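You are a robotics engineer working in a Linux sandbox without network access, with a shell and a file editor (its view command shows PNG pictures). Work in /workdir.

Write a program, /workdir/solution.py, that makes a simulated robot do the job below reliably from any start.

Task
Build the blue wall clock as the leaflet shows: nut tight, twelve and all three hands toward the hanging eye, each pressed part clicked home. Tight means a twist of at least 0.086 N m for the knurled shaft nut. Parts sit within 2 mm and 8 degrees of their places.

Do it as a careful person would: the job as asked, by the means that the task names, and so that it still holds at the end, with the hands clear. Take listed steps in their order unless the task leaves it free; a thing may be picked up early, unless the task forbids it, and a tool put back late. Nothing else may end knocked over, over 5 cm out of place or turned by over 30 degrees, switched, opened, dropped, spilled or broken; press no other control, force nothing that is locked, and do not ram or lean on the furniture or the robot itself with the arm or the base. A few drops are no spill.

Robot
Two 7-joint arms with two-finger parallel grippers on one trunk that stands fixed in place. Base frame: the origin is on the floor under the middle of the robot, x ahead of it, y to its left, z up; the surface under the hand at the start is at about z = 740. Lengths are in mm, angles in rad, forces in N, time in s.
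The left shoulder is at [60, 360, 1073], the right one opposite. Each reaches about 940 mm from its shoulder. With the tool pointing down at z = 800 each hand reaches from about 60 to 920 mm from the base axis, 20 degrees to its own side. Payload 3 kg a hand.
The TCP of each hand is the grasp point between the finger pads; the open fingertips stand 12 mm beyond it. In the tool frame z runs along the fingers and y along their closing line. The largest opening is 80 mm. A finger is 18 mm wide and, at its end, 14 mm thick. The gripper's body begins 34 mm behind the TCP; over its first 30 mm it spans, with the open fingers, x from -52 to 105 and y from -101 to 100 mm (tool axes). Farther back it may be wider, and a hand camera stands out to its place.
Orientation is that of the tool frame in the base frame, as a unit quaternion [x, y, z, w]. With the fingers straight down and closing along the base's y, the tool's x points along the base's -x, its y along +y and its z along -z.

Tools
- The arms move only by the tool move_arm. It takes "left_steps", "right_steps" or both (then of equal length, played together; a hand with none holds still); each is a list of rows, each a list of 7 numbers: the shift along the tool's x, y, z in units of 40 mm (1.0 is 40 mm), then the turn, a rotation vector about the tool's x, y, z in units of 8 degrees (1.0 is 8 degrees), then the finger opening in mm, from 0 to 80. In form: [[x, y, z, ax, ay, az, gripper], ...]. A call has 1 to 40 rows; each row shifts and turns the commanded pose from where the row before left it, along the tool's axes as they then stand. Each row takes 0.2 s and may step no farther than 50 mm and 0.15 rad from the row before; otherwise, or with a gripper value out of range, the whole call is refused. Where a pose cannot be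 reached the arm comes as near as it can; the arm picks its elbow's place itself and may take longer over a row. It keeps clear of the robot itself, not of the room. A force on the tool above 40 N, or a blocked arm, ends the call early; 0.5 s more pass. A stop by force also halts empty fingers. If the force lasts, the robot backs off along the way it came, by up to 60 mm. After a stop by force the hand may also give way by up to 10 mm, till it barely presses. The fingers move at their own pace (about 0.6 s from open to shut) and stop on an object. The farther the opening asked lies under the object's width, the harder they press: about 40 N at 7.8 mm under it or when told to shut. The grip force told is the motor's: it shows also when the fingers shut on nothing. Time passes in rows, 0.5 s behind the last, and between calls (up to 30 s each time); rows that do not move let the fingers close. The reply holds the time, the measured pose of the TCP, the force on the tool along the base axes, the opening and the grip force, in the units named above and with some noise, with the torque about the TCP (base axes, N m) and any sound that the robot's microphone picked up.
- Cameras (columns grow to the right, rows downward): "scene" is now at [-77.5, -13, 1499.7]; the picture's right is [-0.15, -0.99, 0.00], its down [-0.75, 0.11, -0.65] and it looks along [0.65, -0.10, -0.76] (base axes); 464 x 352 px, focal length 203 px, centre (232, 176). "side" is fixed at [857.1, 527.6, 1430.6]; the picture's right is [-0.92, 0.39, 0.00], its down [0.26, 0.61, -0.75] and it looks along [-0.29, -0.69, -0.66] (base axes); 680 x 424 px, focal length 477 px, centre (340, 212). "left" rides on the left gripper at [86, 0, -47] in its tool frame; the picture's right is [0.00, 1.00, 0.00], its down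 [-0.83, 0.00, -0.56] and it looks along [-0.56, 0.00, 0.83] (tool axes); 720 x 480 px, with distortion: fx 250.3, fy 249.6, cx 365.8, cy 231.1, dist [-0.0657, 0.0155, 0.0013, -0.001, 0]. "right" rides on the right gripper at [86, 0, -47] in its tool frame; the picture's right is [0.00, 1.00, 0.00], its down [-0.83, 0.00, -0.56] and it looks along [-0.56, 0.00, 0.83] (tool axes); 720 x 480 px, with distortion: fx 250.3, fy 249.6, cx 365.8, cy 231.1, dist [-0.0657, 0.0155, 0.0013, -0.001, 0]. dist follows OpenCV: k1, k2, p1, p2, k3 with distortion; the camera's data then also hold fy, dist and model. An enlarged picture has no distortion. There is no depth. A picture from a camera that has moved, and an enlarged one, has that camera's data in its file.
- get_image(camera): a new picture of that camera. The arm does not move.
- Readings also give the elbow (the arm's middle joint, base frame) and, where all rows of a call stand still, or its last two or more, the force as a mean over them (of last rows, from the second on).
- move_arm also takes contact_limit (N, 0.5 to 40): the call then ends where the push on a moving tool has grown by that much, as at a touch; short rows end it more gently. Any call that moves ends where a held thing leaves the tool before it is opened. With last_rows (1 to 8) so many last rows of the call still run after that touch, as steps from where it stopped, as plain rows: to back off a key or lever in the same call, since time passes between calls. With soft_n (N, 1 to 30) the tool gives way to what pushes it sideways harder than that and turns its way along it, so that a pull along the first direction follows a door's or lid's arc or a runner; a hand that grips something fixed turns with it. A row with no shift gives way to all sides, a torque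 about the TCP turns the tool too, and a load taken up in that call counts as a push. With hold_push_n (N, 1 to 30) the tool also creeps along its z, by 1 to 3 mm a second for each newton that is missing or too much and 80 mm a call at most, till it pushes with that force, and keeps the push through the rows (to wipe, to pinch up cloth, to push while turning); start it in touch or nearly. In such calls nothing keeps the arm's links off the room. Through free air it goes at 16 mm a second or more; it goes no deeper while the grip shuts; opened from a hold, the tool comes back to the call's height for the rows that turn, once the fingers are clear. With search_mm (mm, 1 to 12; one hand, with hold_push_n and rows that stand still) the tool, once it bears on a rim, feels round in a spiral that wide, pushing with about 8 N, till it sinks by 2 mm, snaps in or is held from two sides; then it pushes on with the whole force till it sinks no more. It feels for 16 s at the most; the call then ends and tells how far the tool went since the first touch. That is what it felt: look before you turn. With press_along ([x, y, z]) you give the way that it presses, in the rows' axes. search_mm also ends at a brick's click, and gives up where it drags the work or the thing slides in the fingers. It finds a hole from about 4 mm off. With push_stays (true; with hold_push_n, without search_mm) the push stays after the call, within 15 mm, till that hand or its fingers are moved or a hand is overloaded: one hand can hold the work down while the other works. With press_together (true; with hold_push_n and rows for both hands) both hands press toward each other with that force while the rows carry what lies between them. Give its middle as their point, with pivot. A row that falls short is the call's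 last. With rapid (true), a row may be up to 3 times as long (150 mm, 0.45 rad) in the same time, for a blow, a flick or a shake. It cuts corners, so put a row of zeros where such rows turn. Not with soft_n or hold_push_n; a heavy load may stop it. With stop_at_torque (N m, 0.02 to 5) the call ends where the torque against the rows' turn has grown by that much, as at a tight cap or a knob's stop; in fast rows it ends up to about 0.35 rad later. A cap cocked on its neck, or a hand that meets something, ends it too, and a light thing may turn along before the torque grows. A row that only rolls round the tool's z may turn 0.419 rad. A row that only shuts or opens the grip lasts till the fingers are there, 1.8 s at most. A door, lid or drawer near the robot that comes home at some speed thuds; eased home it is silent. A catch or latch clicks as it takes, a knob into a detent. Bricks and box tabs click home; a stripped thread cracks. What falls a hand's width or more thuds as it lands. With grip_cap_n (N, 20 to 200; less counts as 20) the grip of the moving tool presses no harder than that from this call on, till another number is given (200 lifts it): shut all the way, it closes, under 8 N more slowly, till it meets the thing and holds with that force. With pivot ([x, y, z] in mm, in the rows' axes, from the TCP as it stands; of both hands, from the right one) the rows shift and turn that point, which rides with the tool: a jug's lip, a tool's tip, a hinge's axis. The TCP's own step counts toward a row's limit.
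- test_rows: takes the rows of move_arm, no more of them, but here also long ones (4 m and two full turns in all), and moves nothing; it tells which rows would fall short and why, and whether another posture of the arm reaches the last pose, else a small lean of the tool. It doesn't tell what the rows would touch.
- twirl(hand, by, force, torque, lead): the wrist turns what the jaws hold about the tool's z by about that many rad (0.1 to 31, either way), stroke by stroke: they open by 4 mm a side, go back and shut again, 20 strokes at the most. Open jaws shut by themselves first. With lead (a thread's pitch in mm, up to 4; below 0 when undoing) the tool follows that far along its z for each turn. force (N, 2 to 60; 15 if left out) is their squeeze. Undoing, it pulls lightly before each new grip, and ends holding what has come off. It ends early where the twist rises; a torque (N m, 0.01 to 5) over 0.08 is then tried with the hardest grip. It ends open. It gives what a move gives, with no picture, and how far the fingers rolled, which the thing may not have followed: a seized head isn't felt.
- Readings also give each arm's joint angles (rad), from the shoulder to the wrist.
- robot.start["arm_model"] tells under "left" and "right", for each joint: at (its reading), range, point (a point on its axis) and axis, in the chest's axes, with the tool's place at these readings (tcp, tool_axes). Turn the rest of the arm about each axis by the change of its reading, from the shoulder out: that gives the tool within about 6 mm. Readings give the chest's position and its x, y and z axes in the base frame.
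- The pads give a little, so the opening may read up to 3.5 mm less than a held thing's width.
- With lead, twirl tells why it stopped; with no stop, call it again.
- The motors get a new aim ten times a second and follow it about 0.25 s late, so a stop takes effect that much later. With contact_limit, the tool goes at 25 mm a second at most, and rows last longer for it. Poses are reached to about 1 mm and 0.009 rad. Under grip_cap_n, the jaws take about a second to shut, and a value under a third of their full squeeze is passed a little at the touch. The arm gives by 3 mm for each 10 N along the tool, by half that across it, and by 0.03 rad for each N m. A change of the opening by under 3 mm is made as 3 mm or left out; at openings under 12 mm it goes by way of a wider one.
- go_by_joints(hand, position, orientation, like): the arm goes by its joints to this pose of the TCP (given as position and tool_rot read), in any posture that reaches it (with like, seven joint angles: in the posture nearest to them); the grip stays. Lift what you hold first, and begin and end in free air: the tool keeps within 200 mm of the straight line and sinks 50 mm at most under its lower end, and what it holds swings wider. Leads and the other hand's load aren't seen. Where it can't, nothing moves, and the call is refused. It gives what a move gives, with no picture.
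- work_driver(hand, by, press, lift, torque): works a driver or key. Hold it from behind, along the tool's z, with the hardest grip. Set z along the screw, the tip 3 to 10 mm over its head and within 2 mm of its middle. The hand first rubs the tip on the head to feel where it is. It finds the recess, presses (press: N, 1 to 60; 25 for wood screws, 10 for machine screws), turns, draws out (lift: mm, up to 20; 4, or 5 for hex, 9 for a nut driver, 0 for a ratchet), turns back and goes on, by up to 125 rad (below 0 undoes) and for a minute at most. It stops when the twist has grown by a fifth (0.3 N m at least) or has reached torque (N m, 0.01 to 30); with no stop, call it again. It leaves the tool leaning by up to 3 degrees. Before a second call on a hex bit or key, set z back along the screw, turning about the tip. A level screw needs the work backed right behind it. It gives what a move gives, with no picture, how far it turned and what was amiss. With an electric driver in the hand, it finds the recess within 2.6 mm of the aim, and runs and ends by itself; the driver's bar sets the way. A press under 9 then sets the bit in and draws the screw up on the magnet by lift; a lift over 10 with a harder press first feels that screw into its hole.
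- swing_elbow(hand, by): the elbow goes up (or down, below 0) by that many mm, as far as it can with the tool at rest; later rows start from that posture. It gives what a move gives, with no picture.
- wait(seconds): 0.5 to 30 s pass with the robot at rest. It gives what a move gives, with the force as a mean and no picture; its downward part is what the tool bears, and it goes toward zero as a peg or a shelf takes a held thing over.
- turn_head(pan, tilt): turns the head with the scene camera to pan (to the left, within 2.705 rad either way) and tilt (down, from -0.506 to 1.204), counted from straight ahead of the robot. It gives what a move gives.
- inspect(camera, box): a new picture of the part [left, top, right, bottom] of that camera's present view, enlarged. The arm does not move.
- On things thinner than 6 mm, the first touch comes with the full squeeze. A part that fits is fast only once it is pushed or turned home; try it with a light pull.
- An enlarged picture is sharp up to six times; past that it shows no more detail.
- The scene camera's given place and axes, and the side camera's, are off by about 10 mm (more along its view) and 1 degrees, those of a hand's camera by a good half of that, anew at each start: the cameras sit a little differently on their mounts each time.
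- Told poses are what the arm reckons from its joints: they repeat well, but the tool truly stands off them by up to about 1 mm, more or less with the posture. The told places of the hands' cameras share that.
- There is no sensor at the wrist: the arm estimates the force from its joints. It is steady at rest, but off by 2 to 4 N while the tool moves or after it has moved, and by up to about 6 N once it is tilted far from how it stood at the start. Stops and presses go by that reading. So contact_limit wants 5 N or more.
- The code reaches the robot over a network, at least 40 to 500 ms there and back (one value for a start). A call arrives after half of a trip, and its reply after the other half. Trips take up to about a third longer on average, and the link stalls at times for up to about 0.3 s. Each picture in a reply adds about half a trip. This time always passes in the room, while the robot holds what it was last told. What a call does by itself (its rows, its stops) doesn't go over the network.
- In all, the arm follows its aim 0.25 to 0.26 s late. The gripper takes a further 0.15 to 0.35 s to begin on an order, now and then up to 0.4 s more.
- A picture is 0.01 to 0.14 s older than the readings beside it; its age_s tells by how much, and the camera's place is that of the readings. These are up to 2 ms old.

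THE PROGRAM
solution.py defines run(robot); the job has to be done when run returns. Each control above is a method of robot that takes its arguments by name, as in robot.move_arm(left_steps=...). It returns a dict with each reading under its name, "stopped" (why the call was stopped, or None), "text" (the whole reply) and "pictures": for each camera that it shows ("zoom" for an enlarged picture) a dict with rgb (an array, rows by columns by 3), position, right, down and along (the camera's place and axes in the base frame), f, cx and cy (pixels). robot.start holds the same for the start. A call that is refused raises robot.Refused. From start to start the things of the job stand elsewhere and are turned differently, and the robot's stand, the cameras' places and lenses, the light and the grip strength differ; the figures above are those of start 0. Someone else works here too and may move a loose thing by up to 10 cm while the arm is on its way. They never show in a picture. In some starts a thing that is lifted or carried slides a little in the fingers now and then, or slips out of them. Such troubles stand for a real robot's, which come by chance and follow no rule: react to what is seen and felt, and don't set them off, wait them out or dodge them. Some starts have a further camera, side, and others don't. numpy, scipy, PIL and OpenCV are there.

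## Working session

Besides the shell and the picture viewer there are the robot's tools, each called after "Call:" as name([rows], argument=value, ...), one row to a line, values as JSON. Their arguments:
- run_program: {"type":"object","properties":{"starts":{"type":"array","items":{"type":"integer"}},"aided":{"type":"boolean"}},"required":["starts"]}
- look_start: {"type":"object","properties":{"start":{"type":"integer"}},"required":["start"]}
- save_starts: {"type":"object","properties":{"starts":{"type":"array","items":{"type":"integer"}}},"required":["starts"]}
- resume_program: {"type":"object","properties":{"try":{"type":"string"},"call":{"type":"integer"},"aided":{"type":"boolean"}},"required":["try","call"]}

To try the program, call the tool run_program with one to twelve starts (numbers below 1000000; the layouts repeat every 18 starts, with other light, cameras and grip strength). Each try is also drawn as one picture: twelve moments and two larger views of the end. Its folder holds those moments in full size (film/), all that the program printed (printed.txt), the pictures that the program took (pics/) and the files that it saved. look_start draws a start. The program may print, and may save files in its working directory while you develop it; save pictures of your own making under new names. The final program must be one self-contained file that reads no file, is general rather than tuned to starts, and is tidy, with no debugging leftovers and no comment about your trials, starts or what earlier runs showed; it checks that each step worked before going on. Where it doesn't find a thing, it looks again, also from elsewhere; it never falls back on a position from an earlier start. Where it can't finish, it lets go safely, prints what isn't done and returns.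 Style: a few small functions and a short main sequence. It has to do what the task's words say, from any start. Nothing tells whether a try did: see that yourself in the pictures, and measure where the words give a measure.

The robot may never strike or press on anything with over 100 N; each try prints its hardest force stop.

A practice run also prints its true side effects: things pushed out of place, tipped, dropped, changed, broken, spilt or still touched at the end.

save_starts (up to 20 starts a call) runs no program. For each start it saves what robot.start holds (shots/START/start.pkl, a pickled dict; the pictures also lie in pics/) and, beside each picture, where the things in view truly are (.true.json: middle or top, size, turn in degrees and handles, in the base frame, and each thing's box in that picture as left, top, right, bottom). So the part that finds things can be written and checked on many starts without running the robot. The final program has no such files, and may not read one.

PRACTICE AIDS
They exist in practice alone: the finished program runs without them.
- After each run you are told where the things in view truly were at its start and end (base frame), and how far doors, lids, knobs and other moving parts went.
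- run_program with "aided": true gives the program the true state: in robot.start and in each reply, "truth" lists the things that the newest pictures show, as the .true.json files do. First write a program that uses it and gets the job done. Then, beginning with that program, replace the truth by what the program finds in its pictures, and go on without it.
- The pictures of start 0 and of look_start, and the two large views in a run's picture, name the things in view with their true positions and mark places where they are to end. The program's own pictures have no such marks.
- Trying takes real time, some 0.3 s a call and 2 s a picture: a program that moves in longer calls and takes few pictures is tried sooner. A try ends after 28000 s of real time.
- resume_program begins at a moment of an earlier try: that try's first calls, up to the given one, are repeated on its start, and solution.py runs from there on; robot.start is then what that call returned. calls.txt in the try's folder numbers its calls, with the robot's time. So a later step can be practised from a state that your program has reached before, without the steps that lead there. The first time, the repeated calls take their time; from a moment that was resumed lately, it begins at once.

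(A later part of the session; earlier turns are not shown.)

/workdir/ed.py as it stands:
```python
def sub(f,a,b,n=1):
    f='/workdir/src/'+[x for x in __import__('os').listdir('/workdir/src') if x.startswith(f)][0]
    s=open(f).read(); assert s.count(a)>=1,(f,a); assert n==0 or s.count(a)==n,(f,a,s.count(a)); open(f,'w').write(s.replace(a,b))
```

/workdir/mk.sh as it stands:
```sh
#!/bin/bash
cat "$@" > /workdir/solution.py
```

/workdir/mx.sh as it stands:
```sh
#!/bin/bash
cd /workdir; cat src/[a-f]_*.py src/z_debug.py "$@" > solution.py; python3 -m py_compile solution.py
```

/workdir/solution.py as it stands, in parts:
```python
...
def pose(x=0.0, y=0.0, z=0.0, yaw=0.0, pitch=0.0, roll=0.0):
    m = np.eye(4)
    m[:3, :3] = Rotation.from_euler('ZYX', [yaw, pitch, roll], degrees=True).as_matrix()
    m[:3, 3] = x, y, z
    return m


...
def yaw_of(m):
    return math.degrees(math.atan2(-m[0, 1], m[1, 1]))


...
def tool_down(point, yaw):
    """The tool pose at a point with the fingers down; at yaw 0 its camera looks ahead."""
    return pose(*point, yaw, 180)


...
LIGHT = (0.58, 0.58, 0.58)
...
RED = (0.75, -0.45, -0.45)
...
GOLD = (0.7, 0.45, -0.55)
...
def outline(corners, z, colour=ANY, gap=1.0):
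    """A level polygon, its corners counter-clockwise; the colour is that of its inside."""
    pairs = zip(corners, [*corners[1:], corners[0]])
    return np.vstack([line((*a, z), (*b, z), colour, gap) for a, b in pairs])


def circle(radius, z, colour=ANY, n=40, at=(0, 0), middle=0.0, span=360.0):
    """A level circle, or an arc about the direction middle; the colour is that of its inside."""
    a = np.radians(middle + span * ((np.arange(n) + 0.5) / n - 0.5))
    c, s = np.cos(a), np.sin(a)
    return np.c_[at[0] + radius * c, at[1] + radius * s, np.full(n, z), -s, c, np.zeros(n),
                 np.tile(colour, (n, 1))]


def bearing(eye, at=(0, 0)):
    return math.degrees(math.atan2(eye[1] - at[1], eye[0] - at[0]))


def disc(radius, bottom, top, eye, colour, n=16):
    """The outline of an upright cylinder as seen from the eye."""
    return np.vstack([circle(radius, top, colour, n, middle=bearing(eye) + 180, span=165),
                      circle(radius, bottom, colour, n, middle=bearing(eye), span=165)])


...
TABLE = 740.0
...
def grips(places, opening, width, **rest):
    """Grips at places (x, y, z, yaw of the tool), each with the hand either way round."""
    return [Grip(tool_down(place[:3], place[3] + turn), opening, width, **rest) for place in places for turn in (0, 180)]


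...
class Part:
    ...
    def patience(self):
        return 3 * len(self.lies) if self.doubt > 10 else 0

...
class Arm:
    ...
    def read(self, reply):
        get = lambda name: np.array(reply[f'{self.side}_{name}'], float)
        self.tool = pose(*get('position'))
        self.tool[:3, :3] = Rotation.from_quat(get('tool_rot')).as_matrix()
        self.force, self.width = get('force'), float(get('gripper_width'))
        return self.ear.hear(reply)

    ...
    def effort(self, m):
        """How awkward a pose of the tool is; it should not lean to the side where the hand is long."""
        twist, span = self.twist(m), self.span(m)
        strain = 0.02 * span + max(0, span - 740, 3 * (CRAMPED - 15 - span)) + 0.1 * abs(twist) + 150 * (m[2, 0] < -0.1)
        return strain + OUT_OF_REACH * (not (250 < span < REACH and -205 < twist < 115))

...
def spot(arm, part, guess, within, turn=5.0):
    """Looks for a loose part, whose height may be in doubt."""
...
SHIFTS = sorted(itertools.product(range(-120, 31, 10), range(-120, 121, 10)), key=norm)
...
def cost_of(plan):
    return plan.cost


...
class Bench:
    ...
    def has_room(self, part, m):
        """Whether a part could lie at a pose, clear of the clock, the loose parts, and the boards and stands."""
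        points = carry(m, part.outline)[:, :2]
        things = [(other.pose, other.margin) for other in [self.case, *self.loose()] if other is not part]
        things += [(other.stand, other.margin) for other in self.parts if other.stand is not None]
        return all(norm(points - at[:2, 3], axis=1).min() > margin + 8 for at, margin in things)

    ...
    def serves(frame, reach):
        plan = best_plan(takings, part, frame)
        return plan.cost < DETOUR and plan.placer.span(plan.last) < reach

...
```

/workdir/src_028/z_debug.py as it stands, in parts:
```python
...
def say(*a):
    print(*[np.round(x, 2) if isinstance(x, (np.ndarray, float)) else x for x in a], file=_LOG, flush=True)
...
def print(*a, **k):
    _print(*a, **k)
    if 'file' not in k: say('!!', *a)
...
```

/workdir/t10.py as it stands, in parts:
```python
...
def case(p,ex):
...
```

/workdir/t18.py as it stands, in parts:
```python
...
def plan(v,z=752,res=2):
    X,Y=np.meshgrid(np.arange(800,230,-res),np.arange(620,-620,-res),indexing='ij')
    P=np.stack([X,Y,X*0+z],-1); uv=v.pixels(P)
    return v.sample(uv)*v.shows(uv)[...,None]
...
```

```bash
cd /workdir; cat > /tmp/e.py <<'EOF'
from ed import sub
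sub('c_m', '''        outline(plus, 17.5, LIGHT), outline([(-24.48, -4.49), (-18.61, -4.49), (-18.61, -1.69), (-24.48, -1.69)], 17.5, LIGHT, 0.7),
''', '''        outline(plus, 17.5, LIGHT), outline(minus, 17.5, LIGHT, 0.7),
''')
sub('c_m', '''            for x, y in arm]
''', '''            for x, y in arm]
    minus = [(-24.48, -4.49), (-18.61, -4.49), (-18.61, -1.69), (-24.48, -1.69)]
''')
sub('c_m', '''    return np.vstack([disc(10.9, 0, 1.7, eye, RED), circle(4.55, 1.7, tuple(-np.array(RED)), 10, middle=bearing(eye), span=140)])
''', '''    hole = circle(4.55, 1.7, np.negative(RED), 10, middle=bearing(eye), span=140)
    return np.vstack([disc(10.9, 0, 1.7, eye, RED), hole])
''')
sub('c_m', 'tuple(-np.array(GOLD))', 'np.negative(GOLD)')
sub('c_p', '''             grips([(15.5, 0, 9, 0), (-15.5, 0, 9, 0)], 24, 12.9) + grips([(0, 3, 11, 90), (0, -3, 11, 90)], 62, 49, cost=38),
''', '''             grips([(15.5, 0, 9, 0), (-15.5, 0, 9, 0)], 24, 12.9)
             + grips([(0, 3, 11, 90), (0, -3, 11, 90)], 62, 49, cost=38),
''')
sub('e_', '''                m, agree, _ = spot(arm, part, guess, 14 if part.size > 60 else 6, 12 if part.vague or part.patches[1:] else 180)
''', '''                m, agree, _ = spot(arm, part, guess, within, turn)
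''')
sub('e_', '''    best, strictness = (0, None, None), 0.2 * bool(part.patience())
''', '''    best, strictness = (0, None, None), 0.2 * bool(part.patience())
    within, turn = 14 if part.size > 60 else 6, 12 if part.vague or part.patches[1:] else 180
''')
sub('e_', '''    sides = [tool_down((*part.pose[:2, 3], TABLE + 42), yaw_of(part.pose) + turn) @ pose(x=30) for turn in range(0, 360, 45)]
''', '''    sides = [tool_down((*part.pose[:2, 3], TABLE + 42), yaw_of(part.pose) + turn) @ pose(x=30)
             for turn in range(0, 360, 45)]
''')
sub('e_', '''        options = itertools.starmap(option, itertools.product((self.movement, self.bezel), SHIFTS[::2], range(0, 360, 45)))
        for cost, m in sorted(options, key=lambda pair: pair[0]):
''', '''        places = itertools.product((self.movement, self.bezel), SHIFTS[::2], range(0, 360, 45))
        for cost, m in sorted(itertools.starmap(option, places), key=cost_of):
''')
sub('e_', '''def cost_of(plan):
    return plan.cost
''', '''def cost_of(choice):
    return choice[0]
''')
sub('f_', '''            if bench.has_room(bench.case, pose(*shift) @ bench.case.pose) and serves(pose(*shift) @ bench.case.pose, reach):
''', '''            frame = pose(*shift) @ bench.case.pose
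            if bench.has_room(bench.case, frame) and serves(frame, reach):
''')
sub('f_', '''            for cost, shift in sorted(zip(map(crowding, shifts), shifts), key=lambda pair: pair[0])[:8] for tool in tools]
    return min(((cost + arm.effort(tool) + arm.effort(shift @ tool), arm, tool, shift)
                for cost, tool, shift in sorted(ways, key=lambda way: way[0])[:200] for arm in bench.arms), key=lambda way: way[0])[1:]
''', '''            for cost, shift in sorted(zip(map(crowding, shifts), shifts), key=cost_of)[:8] for tool in tools]
    ways = [(cost + arm.effort(tool) + arm.effort(shift @ tool), arm, tool, shift)
            for cost, tool, shift in sorted(ways, key=cost_of)[:200] for arm in bench.arms]
    return min(ways, key=cost_of)[1:]
''')
sub('f_', '''    part.pose = min((giver.tool @ giver.grasp @ twin for twin in part.twins), key=lambda m: closing(m) @ giver.tool[:3, 1])
''', '''    held = [giver.tool @ giver.grasp @ twin for twin in part.twins]
    part.pose = min(held, key=lambda m: closing(m) @ giver.tool[:3, 1])
''')
EOF
python3 /tmp/e.py; ./mx.sh; (timeout 500 python3 -u mock3.py 3 2>&1 | tail -4 | cut -c1-200) & (timeout 500 python3 -u mock2.py 2>&1 | grep -c "is built"); wait; ./mk.sh src/[a-f]_*.py; python3 - <<'EOF'
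import importlib.util, numpy as np, subprocess
def load(files,name):
    src=''.join(open(f).read() for f in files); g={}; exec(compile(src,name,'exec'),g); return g
import glob
import sys,types
a=load(sorted(glob.glob('/workdir/src/[a-f]_*.py')),'a'); b=load(sorted(glob.glob('/workdir/src_028/[a-f]_*.py')),'b')
for n in 'case movement battery rubber brass nut dial stud short long sweep bezel'.split():
    for eye in ([30.,-40,90],[0.,-1,300]):
        assert np.allclose(a[n+'_edges'](np.array(eye)),b[n+'_edges'](np.array(eye))),n
print('same models')
EOF
rm -rf src_029; cp -r src src_029; grep -c "say(" solution.py
```

```text
18
8 108 467s [] movL [movement 0] movL batL [battery 0] batL rubL [rubber 0] rubL diaL braL nutL stuL [stud 49] <Stopped: unseen stud at 12. Not done: stud at 12, stud at 3, stud at 6, stud at 9, short 
12 212 482s [] movL batL rubL diaL [dial 0] diaL braL nutL stuL [stud 90] stuR [stud 90] <Stopped: unseen stud at 12. Not done: stud at 12, stud at 3, stud at 6, stud at 9, short hand, long hand, swee
17 217 85s [] movL batL [battery 0] <Stopped: unseen battery. Not done: battery, rubber washer, dial, brass washer, nut, stud at 12, stud at 3, stud at 6, stud at 9, short hand, long hand, sweep hand,
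49 54
same models
0
```

Call:
run_program(starts=[700,701,702,703,704,705,706,707,708,709,710,711])

```text
start 700: the program ran to its end; ended at 867 s after 668 calls; force stops 0; side effects: none; picture: runs/029_start700/film.png
truly, at the start (base frame, mm): wooden clock case middle [563.0, 166.0, 751.0], turned 93.0 degrees; rubber shaft washer middle [410.0, 324.0, 760.0], turned -90.0 degrees; blue dial pan middle [566.0, 345.0, 760.0], turned -97.0 degrees; brass shaft washer middle [410.0, 269.0, 760.0], turned -90.0 degrees; quartz clock movement middle [403.0, 84.0, 759.0], turned -87.0 degrees; clock battery middle [332.0, 238.0, 747.0], turned 108.0 degrees; knurled shaft nut middle [410.0, 214.0, 762.0], turned -90.0 degrees; hour stud middle [416.0, -3.0, 761.0], turned -94.0 degrees; hour stud middle [372.0, 0.0, 761.0], turned -94.0 degrees; hour stud middle [413.0, -46.0, 761.0], turned -94.0 degrees; hour stud middle [369.0, -43.0, 761.0], turned -94.0 degrees; short clock hand middle [380.0, -97.0, 760.0], turned -94.0 degrees; long clock hand middle [385.0, -153.0, 760.0], turned -94.0 degrees; glazed clock bezel middle [600.0, -56.0, 747.0], turned 110.0 degrees; washer board middle [410.0, 314.0, 750.0], turned -90.0 degrees; damaged dark wheel middle [470.0, -370.0, 787.0], turned -90.0 degrees
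truly, at the end (base frame, mm): wooden clock case middle [563.0, 165.0, 751.0], turned 93.0 degrees; rubber shaft washer middle [576.0, 165.0, 763.0], turned -116.0 degrees; blue dial pan middle [576.0, 165.0, 772.0], turned 93.0 degrees; brass shaft washer middle [576.0, 165.0, 766.0], turned -104.0 degrees; quartz clock movement middle [571.0, 165.0, 764.0], turned 93.0 degrees; clock battery middle [595.0, 167.0, 754.0], turned 93.0 degrees; knurled shaft nut middle [576.0, 166.0, 769.0], turned -125.0 degrees; hour stud middle [574.0, 216.0, 766.0], turned -137.0 degrees; hour stud middle [627.0, 168.0, 766.0], turned -46.0 degrees; hour stud middle [525.0, 163.0, 766.0], turned -48.0 degrees; hour stud middle [579.0, 114.0, 766.0], turned -137.0 degrees; short clock hand middle [562.0, 165.0, 775.0], turned 93.0 degrees; long clock hand middle [553.0, 164.0, 778.0], turned 93.0 degrees; sweep hand middle [556.0, 165.0, 782.0], turned 93.0 degrees; glazed clock bezel middle [576.0, 165.0, 782.0], turned 93.0 degrees; knurled pillar nut middle [535.0, -473.0, 827.0], turned -90.0 degrees
The clock is built.

start 701: the program ran to its end; ended at 912 s after 656 calls; force stops 0; side effects: none; picture: runs/029_start701/film.png
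truly, at the start (base frame, mm): wooden clock case middle [741.0, 109.0, 751.0], turned -89.0 degrees; rubber shaft washer middle [543.0, 352.0, 760.0], turned -98.0 degrees; blue dial pan middle [725.0, 304.0, 760.0], turned -99.0 degrees; brass shaft washer middle [535.0, 298.0, 760.0], turned -98.0 degrees; quartz clock movement middle [562.0, 145.0, 759.0], turned 38.0 degrees; clock battery middle [482.0, 390.0, 753.0], turned -10.0 degrees; knurled shaft nut middle [528.0, 243.0, 762.0], turned -98.0 degrees; hour stud middle [597.0, 52.0, 761.0], turned -87.0 degrees; hour stud middle [553.0, 50.0, 761.0], turned -87.0 degrees; hour stud middle [599.0, 8.0, 761.0], turned -87.0 degrees; hour stud middle [555.0, 6.0, 761.0], turned -87.0 degrees; short clock hand middle [573.0, -46.0, 760.0], turned -87.0 degrees; long clock hand middle [585.0, -101.0, 760.0], turned -87.0 degrees; sweep hand middle [584.0, -156.0, 761.0], turned -87.0 degrees; glazed clock bezel middle [758.0, -148.0, 747.0], turned -169.0 degrees; washer board middle [541.0, 342.0, 750.0], turned -98.0 degrees
truly, at the end (base frame, mm): wooden clock case middle [743.0, 105.0, 751.0], turned -89.0 degrees; rubber shaft washer middle [729.0, 104.0, 763.0], turned -95.0 degrees; blue dial pan middle [729.0, 104.0, 772.0], turned -88.0 degrees; brass shaft washer middle [729.0, 105.0, 766.0], turned -110.0 degrees; quartz clock movement middle [734.0, 104.0, 764.0], turned -89.0 degrees; clock battery middle [710.0, 104.0, 755.0], turned -89.0 degrees; knurled shaft nut middle [729.0, 104.0, 769.0], turned -136.0 degrees; hour stud middle [730.0, 53.0, 766.0], turned -145.0 degrees; hour stud middle [728.0, 155.0, 766.0], turned -146.0 degrees; hour stud middle [780.0, 105.0, 766.0], turned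 -55.0 degrees; hour stud middle [678.0, 103.0, 766.0], turned -55.0 degrees; short clock hand middle [744.0, 105.0, 775.0], turned -88.0 degrees; long clock hand middle [753.0, 105.0, 778.0], turned -89.0 degrees; sweep hand middle [749.0, 105.0, 782.0], turned -88.0 degrees; glazed clock bezel middle [729.0, 104.0, 782.0], turned -88.0 degrees; knurled pillar nut middle [685.0, -473.0, 827.0], turned -90.0 degrees
The clock is built.

start 702: the program ran to its end; ended at 799 s after 685 calls; force stops 0; side effects: none; picture: runs/029_start702/film.png
truly, at the start (base frame, mm): wooden clock case middle [750.0, -16.0, 751.0], turned -106.0 degrees; rubber shaft washer middle [560.0, 171.0, 760.0], turned -90.0 degrees; blue dial pan middle [715.0, 158.0, 760.0], turned -83.0 degrees; brass shaft washer middle [561.0, 116.0, 760.0], turned -90.0 degrees; quartz clock movement middle [579.0, -30.0, 759.0], turned 17.0 degrees; clock battery middle [458.0, 83.0, 747.0], turned -90.0 degrees; knurled shaft nut middle [561.0, 61.0, 762.0], turned -90.0 degrees; hour stud middle [554.0, -120.0, 761.0], turned -79.0 degrees; hour stud middle [510.0, -129.0, 761.0], turned -79.0 degrees; hour stud middle [562.0, -164.0, 761.0], turned -79.0 degrees; hour stud middle [519.0, -172.0, 761.0], turned -79.0 degrees; short clock hand middle [544.0, -221.0, 760.0], turned -79.0 degrees; long clock hand middle [563.0, -274.0, 760.0], turned -79.0 degrees; sweep hand middle [571.0, -328.0, 761.0], turned -79.0 degrees; glazed clock bezel middle [724.0, -310.0, 747.0], turned -89.0 degrees; washer board middle [560.0, 161.0, 750.0], turned -90.0 degrees
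truly, at the end (base frame, mm): wooden clock case middle [711.0, -27.0, 751.0], turned -106.0 degrees; rubber shaft washer middle [698.0, -23.0, 763.0], turned -102.0 degrees; blue dial pan middle [698.0, -23.0, 772.0], turned -105.0 degrees; brass shaft washer middle [698.0, -23.0, 766.0], turned -105.0 degrees; quartz clock movement middle [703.0, -24.0, 764.0], turned -106.0 degrees; clock battery middle [680.0, -18.0, 754.0], turned -105.0 degrees; knurled shaft nut middle [698.0, -23.0, 769.0], turned -134.0 degrees; hour stud middle [685.0, -72.0, 766.0], turned -32.0 degrees; hour stud middle [649.0, -9.0, 766.0], turned -123.0 degrees; hour stud middle [747.0, -37.0, 766.0], turned -111.0 degrees; hour stud middle [712.0, 26.0, 766.0], turned -20.0 degrees; short clock hand middle [712.0, -27.0, 775.0], turned -106.0 degrees; long clock hand middle [721.0, -29.0, 778.0], turned -105.0 degrees; sweep hand middle [718.0, -28.0, 782.0], turned -106.0 degrees; glazed clock bezel middle [698.0, -23.0, 782.0], turned -105.0 degrees; damaged dark wheel middle [620.0, -520.0, 787.0], turned -90.0 degrees
The clock is built.

start 703: the program ran to its end; ended at 945 s after 685 calls; force stops 0; side effects: none; picture: runs/029_start703/film.png
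truly, at the start (base frame, mm): wooden clock case middle [644.0, 9.0, 751.0], turned -83.0 degrees; rubber shaft washer middle [464.0, 222.0, 760.0], turned -88.0 degrees; blue dial pan middle [636.0, 198.0, 760.0], turned -78.0 degrees; brass shaft washer middle [466.0, 167.0, 760.0], turned -88.0 degrees; quartz clock movement middle [478.0, 28.0, 759.0], turned -87.0 degrees; clock battery middle [417.0, 348.0, 754.0], turned 90.0 degrees; knurled shaft nut middle [468.0, 112.0, 762.0], turned -88.0 degrees; hour stud middle [498.0, -48.0, 761.0], turned -95.0 degrees; hour stud middle [454.0, -45.0, 761.0], turned -95.0 degrees; hour stud middle [494.0, -92.0, 761.0], turned -95.0 degrees; hour stud middle [450.0, -88.0, 761.0], turned -95.0 degrees; short clock hand middle [460.0, -142.0, 760.0], turned -95.0 degrees; long clock hand middle [464.0, -198.0, 760.0], turned -95.0 degrees; sweep hand middle [456.0, -252.0, 761.0], turned -95.0 degrees; glazed clock bezel middle [649.0, -227.0, 747.0], turned 120.0 degrees; dial rest middle [636.0, 198.0, 746.0], turned -78.0 degrees
truly, at the end (base frame, mm): wooden clock case middle [645.0, 4.0, 751.0], turned -83.0 degrees; rubber shaft washer middle [631.0, 2.0, 763.0], turned -114.0 degrees; blue dial pan middle [631.0, 2.0, 772.0], turned -84.0 degrees; brass shaft washer middle [631.0, 2.0, 766.0], turned -111.0 degrees; quartz clock movement middle [636.0, 3.0, 764.0], turned -83.0 degrees; clock battery middle [612.0, 0.0, 754.0], turned -84.0 degrees; knurled shaft nut middle [631.0, 2.0, 769.0], turned -139.0 degrees; hour stud middle [636.0, -49.0, 766.0], turned -135.0 degrees; hour stud middle [580.0, -4.0, 766.0], turned -43.0 degrees; hour stud middle [681.0, 8.0, 766.0], turned -44.0 degrees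; hour stud middle [625.0, 53.0, 766.0], turned -134.0 degrees; short clock hand middle [646.0, 4.0, 775.0], turned -83.0 degrees; long clock hand middle [654.0, 5.0, 778.0], turned -83.0 degrees; sweep hand middle [651.0, 4.0, 782.0], turned -83.0 degrees; glazed clock bezel middle [631.0, 2.0, 782.0], turned -85.0 degrees; knurled pillar nut middle [585.0, -573.0, 827.0], turned -90.0 degrees
The clock is built.

start 704: the program ran to its end; ended at 816 s after 691 calls; force stops 0; side effects: none; picture: runs/029_start704/film.png
truly, at the start (base frame, mm): wooden clock case middle [674.0, 213.0, 751.0], turned 85.0 degrees; rubber shaft washer middle [480.0, 388.0, 760.0], turned -97.0 degrees; blue dial pan middle [717.0, 404.0, 760.0], turned -78.0 degrees; brass shaft washer middle [473.0, 333.0, 760.0], turned -97.0 degrees; quartz clock movement middle [482.0, 185.0, 759.0], turned 7.0 degrees; clock battery middle [567.0, 469.0, 747.0], turned 160.0 degrees; knurled shaft nut middle [466.0, 279.0, 762.0], turned -97.0 degrees; hour stud middle [507.0, 83.0, 761.0], turned -85.0 degrees; hour stud middle [463.0, 79.0, 761.0], turned -85.0 degrees; hour stud middle [511.0, 39.0, 761.0], turned -85.0 degrees; hour stud middle [467.0, 35.0, 761.0], turned -85.0 degrees; short clock hand middle [486.0, -16.0, 760.0], turned -85.0 degrees; long clock hand middle [499.0, -70.0, 760.0], turned -85.0 degrees; sweep hand middle [500.0, -126.0, 761.0], turned -85.0 degrees; glazed clock bezel middle [678.0, -28.0, 747.0], turned 81.0 degrees; hands board middle [494.0, -31.0, 750.0], turned -85.0 degrees
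truly, at the end (base frame, mm): wooden clock case middle [674.0, 214.0, 751.0], turned 84.0 degrees; rubber shaft washer middle [687.0, 212.0, 763.0], turned -119.0 degrees; blue dial pan middle [687.0, 212.0, 772.0], turned 84.0 degrees; brass shaft washer middle [687.0, 212.0, 766.0], turned -121.0 degrees; quartz clock movement middle [682.0, 213.0, 764.0], turned 84.0 degrees; clock battery middle [706.0, 210.0, 754.0], turned 84.0 degrees; knurled shaft nut middle [687.0, 212.0, 769.0], turned -133.0 degrees; hour stud middle [693.0, 263.0, 766.0], turned -152.0 degrees; hour stud middle [738.0, 206.0, 766.0], turned -62.0 degrees; hour stud middle [637.0, 218.0, 766.0], turned -62.0 degrees; hour stud middle [682.0, 161.0, 766.0], turned -137.0 degrees; short clock hand middle [673.0, 214.0, 775.0], turned 84.0 degrees; long clock hand middle [664.0, 215.0, 778.0], turned 83.0 degrees; sweep hand middle [667.0, 214.0, 782.0], turned 84.0 degrees; glazed clock bezel middle [687.0, 212.0, 782.0], turned 84.0 degrees; train bridge middle [635.0, -510.0, 818.0], turned -90.0 degrees
The clock is built.

start 705: the program ran to its end; ended at 761 s after 678 calls; force stops 0; side effects: none; picture: runs/029_start705/film.png
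truly, at the start (base frame, mm): wooden clock case middle [571.0, 7.0, 751.0], turned -94.0 degrees; rubber shaft washer middle [407.0, 195.0, 760.0], turned -90.0 degrees; blue dial pan middle [556.0, 197.0, 760.0], turned -81.0 degrees; brass shaft washer middle [407.0, 140.0, 760.0], turned -90.0 degrees; quartz clock movement middle [407.0, -16.0, 759.0], turned 170.0 degrees; clock battery middle [321.0, 297.0, 747.0], turned 7.0 degrees; knurled shaft nut middle [407.0, 85.0, 762.0], turned -90.0 degrees; hour stud middle [393.0, -142.0, 761.0], turned -78.0 degrees; hour stud middle [350.0, -152.0, 761.0], turned -78.0 degrees; hour stud middle [402.0, -185.0, 761.0], turned -78.0 degrees; hour stud middle [359.0, -195.0, 761.0], turned -78.0 degrees; short clock hand middle [384.0, -243.0, 760.0], turned -78.0 degrees; long clock hand middle [404.0, -295.0, 760.0], turned -78.0 degrees; sweep hand middle [412.0, -350.0, 761.0], turned -78.0 degrees; glazed clock bezel middle [568.0, -237.0, 747.0], turned -92.0 degrees; hands board middle [394.0, -257.0, 750.0], turned -78.0 degrees
truly, at the end (base frame, mm): wooden clock case middle [569.0, 15.0, 751.0], turned -98.0 degrees; rubber shaft washer middle [556.0, 17.0, 763.0], turned -113.0 degrees; blue dial pan middle [556.0, 17.0, 772.0], turned -98.0 degrees; brass shaft washer middle [555.0, 17.0, 766.0], turned -115.0 degrees; quartz clock movement middle [561.0, 16.0, 764.0], turned -97.0 degrees; clock battery middle [537.0, 19.0, 755.0], turned -97.0 degrees; knurled shaft nut middle [556.0, 17.0, 769.0], turned -129.0 degrees; hour stud middle [505.0, 24.0, 766.0], turned -113.0 degrees; hour stud middle [563.0, 68.0, 766.0], turned -25.0 degrees; hour stud middle [549.0, -33.0, 766.0], turned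 -24.0 degrees; hour stud middle [606.0, 10.0, 766.0], turned -116.0 degrees; short clock hand middle [570.0, 15.0, 775.0], turned -97.0 degrees; long clock hand middle [579.0, 14.0, 778.0], turned -98.0 degrees; sweep hand middle [576.0, 14.0, 782.0], turned -97.0 degrees; glazed clock bezel middle [556.0, 17.0, 782.0], turned -99.0 degrees; damaged dark wheel middle [470.0, -520.0, 787.0], turned -90.0 degrees
The clock is built.

start 706: the program ran to its end; ended at 841 s after 709 calls; force stops 0; side effects: none; picture: runs/029_start706/film.png
truly, at the start (base frame, mm): wooden clock case middle [646.0, -2.0, 751.0], turned -87.0 degrees; rubber shaft washer middle [465.0, 188.0, 760.0], turned -92.0 degrees; blue dial pan middle [612.0, 159.0, 760.0], turned -101.0 degrees; brass shaft washer middle [463.0, 133.0, 760.0], turned -92.0 degrees; quartz clock movement middle [640.0, -161.0, 759.0], turned -174.0 degrees; clock battery middle [403.0, 152.0, 747.0], turned -97.0 degrees; knurled shaft nut middle [462.0, 78.0, 762.0], turned -92.0 degrees; hour stud middle [473.0, -64.0, 761.0], turned -89.0 degrees; hour stud middle [429.0, -65.0, 761.0], turned -89.0 degrees; hour stud middle [474.0, -108.0, 761.0], turned -89.0 degrees; hour stud middle [430.0, -109.0, 761.0], turned -89.0 degrees; short clock hand middle [446.0, -161.0, 760.0], turned -89.0 degrees; long clock hand middle [456.0, -216.0, 760.0], turned -89.0 degrees; sweep hand middle [453.0, -271.0, 761.0], turned -89.0 degrees; glazed clock bezel middle [716.0, -326.0, 747.0], turned 23.0 degrees; hands board middle [453.0, -176.0, 750.0], turned -89.0 degrees
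truly, at the end (base frame, mm): wooden clock case middle [645.0, 7.0, 751.0], turned -89.0 degrees; rubber shaft washer middle [632.0, 7.0, 763.0], turned -121.0 degrees; blue dial pan middle [632.0, 7.0, 772.0], turned -89.0 degrees; brass shaft washer middle [632.0, 7.0, 766.0], turned -106.0 degrees; quartz clock movement middle [637.0, 7.0, 764.0], turned -89.0 degrees; clock battery middle [613.0, 6.0, 754.0], turned -90.0 degrees; knurled shaft nut middle [632.0, 7.0, 769.0], turned -131.0 degrees; hour stud middle [581.0, 6.0, 766.0], turned -118.0 degrees; hour stud middle [633.0, -44.0, 766.0], turned -42.0 degrees; hour stud middle [631.0, 58.0, 766.0], turned -28.0 degrees; hour stud middle [683.0, 8.0, 766.0], turned -116.0 degrees; short clock hand middle [646.0, 7.0, 775.0], turned -89.0 degrees; long clock hand middle [655.0, 7.0, 778.0], turned -89.0 degrees; sweep hand middle [652.0, 7.0, 782.0], turned -90.0 degrees; glazed clock bezel middle [632.0, 7.0, 782.0], turned 91.0 degrees; damaged dark wheel middle [520.0, -520.0, 787.0], turned -90.0 degrees
battery: the fingers do not get down beside it
The clock is built.

start 707: the program ran to its end; ended at 916 s after 692 calls; force stops 0; side effects: none; picture: runs/029_start707/film.png
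truly, at the start (base frame, mm): wooden clock case middle [729.0, 135.0, 751.0], turned -90.0 degrees; rubber shaft washer middle [548.0, 343.0, 760.0], turned -87.0 degrees; blue dial pan middle [725.0, 360.0, 760.0], turned -76.0 degrees; brass shaft washer middle [551.0, 288.0, 760.0], turned -87.0 degrees; quartz clock movement middle [585.0, 115.0, 759.0], turned -34.0 degrees; clock battery middle [588.0, 513.0, 747.0], turned 81.0 degrees; knurled shaft nut middle [553.0, 233.0, 762.0], turned -87.0 degrees; hour stud middle [540.0, 11.0, 761.0], turned -89.0 degrees; hour stud middle [496.0, 9.0, 761.0], turned -89.0 degrees; hour stud middle [542.0, -33.0, 761.0], turned -89.0 degrees; hour stud middle [498.0, -35.0, 761.0], turned -89.0 degrees; short clock hand middle [514.0, -87.0, 760.0], turned -89.0 degrees; long clock hand middle [524.0, -142.0, 760.0], turned -89.0 degrees; sweep hand middle [522.0, -197.0, 761.0], turned -89.0 degrees; glazed clock bezel middle [774.0, -80.0, 747.0], turned -174.0 degrees; hands board middle [521.0, -102.0, 750.0], turned -89.0 degrees
truly, at the end (base frame, mm): wooden clock case middle [734.0, 130.0, 751.0], turned -91.0 degrees; rubber shaft washer middle [721.0, 130.0, 763.0], turned -108.0 degrees; blue dial pan middle [721.0, 130.0, 772.0], turned -91.0 degrees; brass shaft washer middle [721.0, 130.0, 766.0], turned -91.0 degrees; quartz clock movement middle [726.0, 130.0, 764.0], turned -91.0 degrees; clock battery middle [702.0, 130.0, 754.0], turned -92.0 degrees; knurled shaft nut middle [721.0, 130.0, 769.0], turned -105.0 degrees; hour stud middle [720.0, 79.0, 766.0], turned -148.0 degrees; hour stud middle [670.0, 131.0, 766.0], turned -44.0 degrees; hour stud middle [772.0, 129.0, 766.0], turned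 -42.0 degrees; hour stud middle [722.0, 181.0, 766.0], turned -135.0 degrees; short clock hand middle [735.0, 130.0, 775.0], turned -91.0 degrees; long clock hand middle [744.0, 130.0, 778.0], turned -90.0 degrees; sweep hand middle [741.0, 130.0, 782.0], turned -92.0 degrees; glazed clock bezel middle [721.0, 130.0, 782.0], turned -90.0 degrees; knurled pillar nut middle [685.0, -473.0, 827.0], turned -90.0 degrees
movement: it has left the fingers
The clock is built.

start 708: the program ran to its end; ended at 985 s after 762 calls; force stops 0; side effects: none; picture: runs/029_start708/film.png
truly, at the start (base frame, mm): wooden clock case middle [743.0, 90.0, 751.0], turned -74.0 degrees; rubber shaft washer middle [549.0, 394.0, 760.0], turned -91.0 degrees; blue dial pan middle [766.0, 330.0, 760.0], turned -105.0 degrees; brass shaft washer middle [548.0, 339.0, 760.0], turned -91.0 degrees; quartz clock movement middle [585.0, 121.0, 759.0], turned -81.0 degrees; clock battery middle [597.0, 397.0, 756.0], turned 13.0 degrees; knurled shaft nut middle [547.0, 284.0, 762.0], turned -91.0 degrees; hour stud middle [544.0, 15.0, 761.0], turned -88.0 degrees; hour stud middle [500.0, 14.0, 761.0], turned -88.0 degrees; hour stud middle [545.0, -29.0, 761.0], turned -88.0 degrees; hour stud middle [501.0, -30.0, 761.0], turned -88.0 degrees; short clock hand middle [518.0, -83.0, 760.0], turned -88.0 degrees; long clock hand middle [529.0, -137.0, 760.0], turned -88.0 degrees; sweep hand middle [528.0, -192.0, 761.0], turned -88.0 degrees; glazed clock bezel middle [733.0, -154.0, 747.0], turned 128.0 degrees; washer board middle [548.0, 384.0, 750.0], turned -91.0 degrees
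truly, at the end (base frame, mm): wooden clock case middle [740.0, 89.0, 751.0], turned -79.0 degrees; rubber shaft washer middle [727.0, 87.0, 763.0], turned -124.0 degrees; blue dial pan middle [727.0, 87.0, 772.0], turned -79.0 degrees; brass shaft washer middle [726.0, 87.0, 766.0], turned -126.0 degrees; quartz clock movement middle [732.0, 88.0, 764.0], turned -78.0 degrees; clock battery middle [708.0, 83.0, 754.0], turned -78.0 degrees; knurled shaft nut middle [727.0, 87.0, 769.0], turned -130.0 degrees; hour stud middle [717.0, 137.0, 766.0], turned -134.0 degrees; hour stud middle [677.0, 77.0, 766.0], turned -31.0 degrees; hour stud middle [737.0, 37.0, 766.0], turned -121.0 degrees; hour stud middle [777.0, 97.0, 766.0], turned -31.0 degrees; short clock hand middle [741.0, 89.0, 775.0], turned -80.0 degrees; long clock hand middle [750.0, 91.0, 778.0], turned -78.0 degrees; sweep hand middle [746.0, 91.0, 782.0], turned -78.0 degrees; glazed clock bezel middle [727.0, 87.0, 782.0], turned 101.0 degrees; knurled pillar nut middle [685.0, -473.0, 827.0], turned -90.0 degrees
movement: it is not where it was
short hand: the fingers did not close on it
The clock is built.

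start 709: the program ran to its end; ended at 734 s after 654 calls; force stops 0; side effects: none; picture: runs/029_start709/film.png
truly, at the start (base frame, mm): wooden clock case middle [596.0, 42.0, 751.0], turned -104.0 degrees; rubber shaft washer middle [407.0, 245.0, 760.0], turned -90.0 degrees; blue dial pan middle [585.0, 228.0, 760.0], turned -77.0 degrees; brass shaft washer middle [407.0, 190.0, 760.0], turned -90.0 degrees; quartz clock movement middle [404.0, 46.0, 759.0], turned -144.0 degrees; clock battery middle [323.0, 342.0, 747.0], turned 23.0 degrees; knurled shaft nut middle [407.0, 135.0, 762.0], turned -90.0 degrees; hour stud middle [412.0, -42.0, 761.0], turned -86.0 degrees; hour stud middle [369.0, -45.0, 761.0], turned -86.0 degrees; hour stud middle [416.0, -85.0, 761.0], turned -86.0 degrees; hour stud middle [372.0, -88.0, 761.0], turned -86.0 degrees; short clock hand middle [390.0, -140.0, 760.0], turned -86.0 degrees; long clock hand middle [403.0, -195.0, 760.0], turned -86.0 degrees; sweep hand middle [403.0, -250.0, 761.0], turned -86.0 degrees; glazed clock bezel middle [631.0, -214.0, 747.0], turned -174.0 degrees; hands board middle [398.0, -155.0, 750.0], turned -86.0 degrees
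truly, at the end (base frame, mm): wooden clock case middle [595.0, 51.0, 751.0], turned -102.0 degrees; rubber shaft washer middle [582.0, 54.0, 763.0], turned -108.0 degrees; blue dial pan middle [582.0, 54.0, 772.0], turned -103.0 degrees; brass shaft washer middle [582.0, 54.0, 766.0], turned -90.0 degrees; quartz clock movement middle [587.0, 52.0, 764.0], turned -102.0 degrees; clock battery middle [564.0, 57.0, 755.0], turned -102.0 degrees; knurled shaft nut middle [582.0, 53.0, 769.0], turned -114.0 degrees; hour stud middle [532.0, 65.0, 766.0], turned -53.0 degrees; hour stud middle [571.0, 4.0, 766.0], turned -129.0 degrees; hour stud middle [593.0, 104.0, 766.0], turned -143.0 degrees; hour stud middle [632.0, 43.0, 766.0], turned -39.0 degrees; short clock hand middle [596.0, 50.0, 775.0], turned -103.0 degrees; long clock hand middle [605.0, 49.0, 778.0], turned -102.0 degrees; sweep hand middle [602.0, 49.0, 782.0], turned -102.0 degrees; glazed clock bezel middle [582.0, 54.0, 782.0], turned -103.0 degrees; knurled pillar nut middle [535.0, -573.0, 827.0], turned -90.0 degrees
The clock is built.

start 710: the program ran to its end; ended at 1192 s after 841 calls; force stops 1, the hardest at 40 N; side effects: none; picture: runs/029_start710/film.png
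truly, at the start (base frame, mm): wooden clock case middle [672.0, 117.0, 751.0], turned 148.0 degrees; rubber shaft washer middle [446.0, 400.0, 760.0], turned -100.0 degrees; blue dial pan middle [654.0, 353.0, 760.0], turned -120.0 degrees; brass shaft washer middle [436.0, 346.0, 760.0], turned -100.0 degrees; quartz clock movement middle [432.0, 200.0, 759.0], turned -76.0 degrees; clock battery middle [385.0, 504.0, 747.0], turned -161.0 degrees; knurled shaft nut middle [426.0, 292.0, 762.0], turned -100.0 degrees; hour stud middle [489.0, 110.0, 761.0], turned -95.0 degrees; hour stud middle [446.0, 114.0, 761.0], turned -95.0 degrees; hour stud middle [485.0, 66.0, 761.0], turned -95.0 degrees; hour stud middle [442.0, 70.0, 761.0], turned -95.0 degrees; short clock hand middle [451.0, 16.0, 760.0], turned -95.0 degrees; long clock hand middle [455.0, -40.0, 760.0], turned -95.0 degrees; sweep hand middle [447.0, -94.0, 761.0], turned -95.0 degrees; glazed clock bezel middle [739.0, -111.0, 747.0], turned 156.0 degrees; washer board middle [444.0, 391.0, 750.0], turned -100.0 degrees
truly, at the end (base frame, mm): wooden clock case middle [671.0, 125.0, 751.0], turned 141.0 degrees; rubber shaft washer middle [679.0, 135.0, 763.0], turned -124.0 degrees; blue dial pan middle [679.0, 135.0, 772.0], turned 141.0 degrees; brass shaft washer middle [679.0, 135.0, 766.0], turned -127.0 degrees; quartz clock movement middle [676.0, 131.0, 764.0], turned 141.0 degrees; clock battery middle [691.0, 150.0, 754.0], turned 141.0 degrees; knurled shaft nut middle [679.0, 135.0, 769.0], turned -141.0 degrees; hour stud middle [711.0, 175.0, 766.0], turned -13.0 degrees; hour stud middle [719.0, 103.0, 766.0], turned -103.0 degrees; hour stud middle [639.0, 167.0, 766.0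], turned -104.0 degrees; hour stud middle [647.0, 95.0, 766.0], turned -13.0 degrees; short clock hand middle [670.0, 124.0, 775.0], turned 142.0 degrees; long clock hand middle [664.0, 117.0, 778.0], turned 141.0 degrees; sweep hand middle [667.0, 120.0, 782.0], turned 142.0 degrees; glazed clock bezel middle [679.0, 135.0, 782.0], turned 141.0 degrees; train bridge middle [585.0, -510.0, 818.0], turned -90.0 degrees
movement: it did not go in
movement: it did not go in
movement: it did not go in
movement: it is not where it was
short hand: it has left the fingers
The clock is built.

start 711: the program ran to its end; ended at 1170 s after 770 calls; force stops 2, the hardest at 40 N; side effects: none; picture: runs/029_start711/film.png
truly, at the start (base frame, mm): wooden clock case middle [701.0, 29.0, 751.0], turned -82.0 degrees; rubber shaft washer middle [501.0, 265.0, 760.0], turned -80.0 degrees; blue dial pan middle [707.0, 221.0, 760.0], turned -92.0 degrees; brass shaft washer middle [510.0, 211.0, 760.0], turned -80.0 degrees; quartz clock movement middle [696.0, 349.0, 759.0], turned -69.0 degrees; clock battery middle [425.0, 389.0, 747.0], turned -97.0 degrees; knurled shaft nut middle [519.0, 157.0, 762.0], turned -80.0 degrees; hour stud middle [560.0, 47.0, 761.0], turned -91.0 degrees; hour stud middle [516.0, 48.0, 761.0], turned -91.0 degrees; hour stud middle [559.0, 3.0, 761.0], turned -91.0 degrees; hour stud middle [515.0, 4.0, 761.0], turned -91.0 degrees; short clock hand middle [529.0, -50.0, 760.0], turned -91.0 degrees; long clock hand middle [537.0, -105.0, 760.0], turned -91.0 degrees; sweep hand middle [532.0, -160.0, 761.0], turned -91.0 degrees; glazed clock bezel middle [690.0, -171.0, 747.0], turned 75.0 degrees; hands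 board middle [536.0, -65.0, 750.0], turned -91.0 degrees
truly, at the end (base frame, mm): wooden clock case middle [710.0, 35.0, 751.0], turned -84.0 degrees; rubber shaft washer middle [697.0, 33.0, 763.0], turned -70.0 degrees; blue dial pan middle [697.0, 33.0, 772.0], turned -84.0 degrees; brass shaft washer middle [697.0, 33.0, 766.0], turned -91.0 degrees; quartz clock movement middle [702.0, 34.0, 764.0], turned -84.0 degrees; clock battery middle [678.0, 31.0, 755.0], turned -83.0 degrees; knurled shaft nut middle [697.0, 33.0, 769.0], turned -107.0 degrees; hour stud middle [646.0, 28.0, 766.0], turned -55.0 degrees; hour stud middle [702.0, -17.0, 766.0], turned -140.0 degrees; hour stud middle [691.0, 84.0, 766.0], turned -145.0 degrees; hour stud middle [747.0, 39.0, 766.0], turned -40.0 degrees; short clock hand middle [711.0, 35.0, 775.0], turned -84.0 degrees; long clock hand middle [720.0, 36.0, 778.0], turned -83.0 degrees; sweep hand middle [717.0, 35.0, 782.0], turned -84.0 degrees; glazed clock bezel middle [697.0, 33.0, 782.0], turned 96.0 degrees; damaged dark wheel middle [570.0, -470.0, 787.0], turned -90.0 degrees
short hand: the fingers did not close on it
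bezel: it has left the fingers
The clock is built.
```

View /workdir/runs/029_start710/film.png

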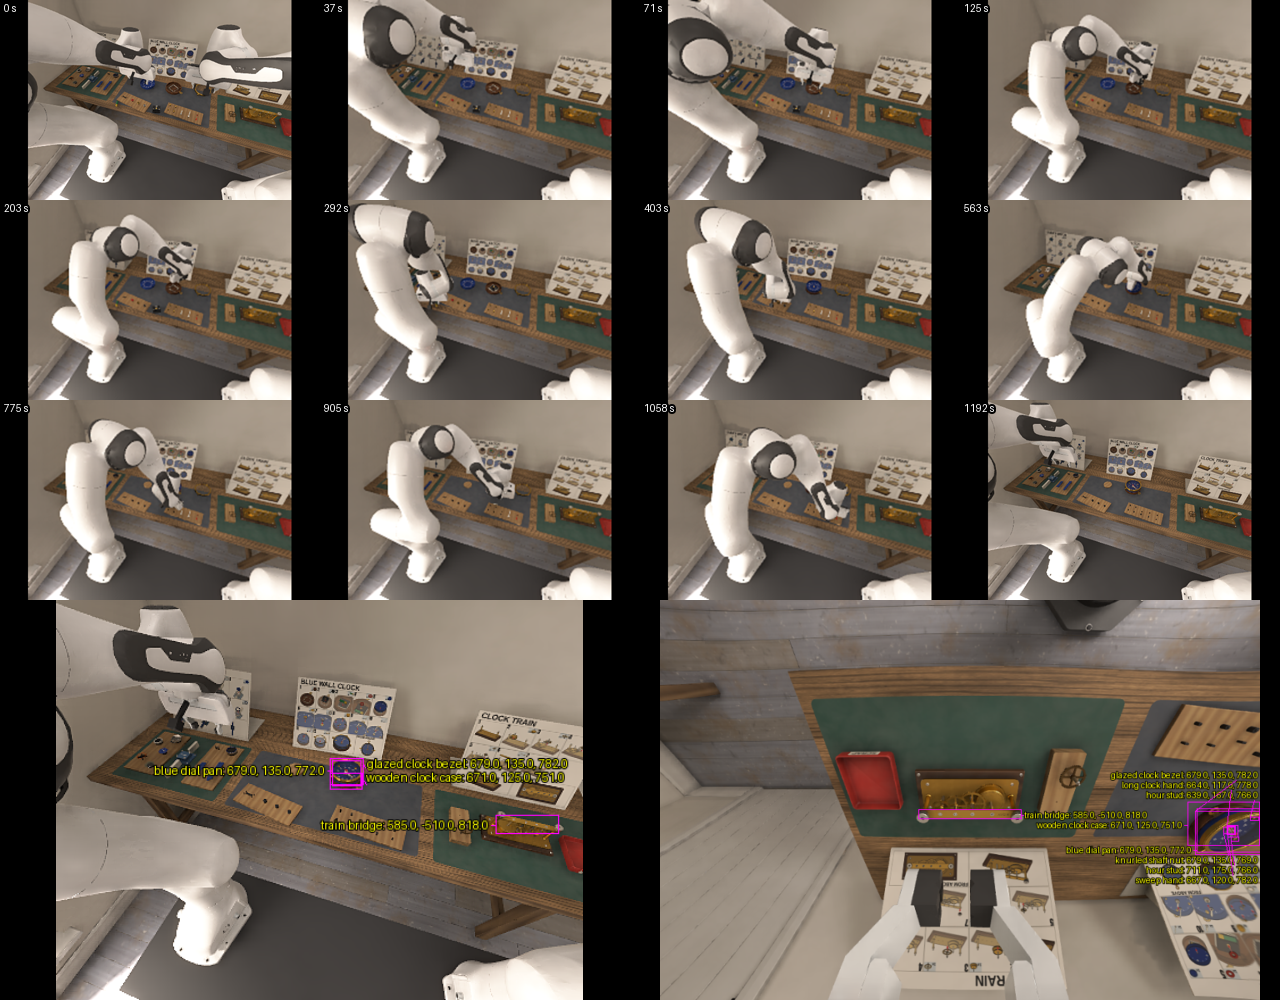

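```bash
cd /workdir; cp solution.py solution_029.py; ls runs/029_start710 runs/029_start710/pics | head -30; ls runs/029_start710/pics | wc -l; df -h . | tail -1
```

```text
runs/029_start710:
calls.txt
film
film.png
pics
printed.txt
solution.py

runs/029_start710/pics:
000_left.json
000_left.png
000_right.json
000_right.png
000_scene.json
000_scene.png
000_side.json
000_side.png
003_zoom.json
003_zoom.png
007_zoom.json
007_zoom.png
010_zoom.json
010_zoom.png
014_zoom.json
014_zoom.png
017_zoom.json
017_zoom.png
021_zoom.json
021_zoom.png
025_zoom.json
528
/dev/vda        252G  8.1G   74G  10% /
```

```bash
cd /workdir; python3 - <<'EOF'
import glob,cv2,numpy as np
ims=[]
for s in range(700,712):
    f=sorted(glob.glob(f'runs/029_start{s}/pics/*_zoom.png'))[-1]
    im=cv2.resize(cv2.imread(f),(390,260),interpolation=cv2.INTER_AREA); cv2.putText(im,str(s),(4,18),0,.6,(0,255,255),2); ims.append(im)
cv2.imwrite('/tmp/a.png',np.vstack([np.hstack(ims[i:i+4]) for i in (0,4,8)]))
EOF
awk 'NR>=60 && NR<=200 && /inspect/{printf "%s ",$1}' runs/029_start710/calls.txt
```

```text
60 62 63 65 66 68 69 71 72 74 75 77 78 79 81 83 85 90 93 94 98 105 106 108 109 114 121 122 124 125 129 141 143 149 150 152 154 156 161 164 165 171 172 174 191 192 194 196 198 
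```

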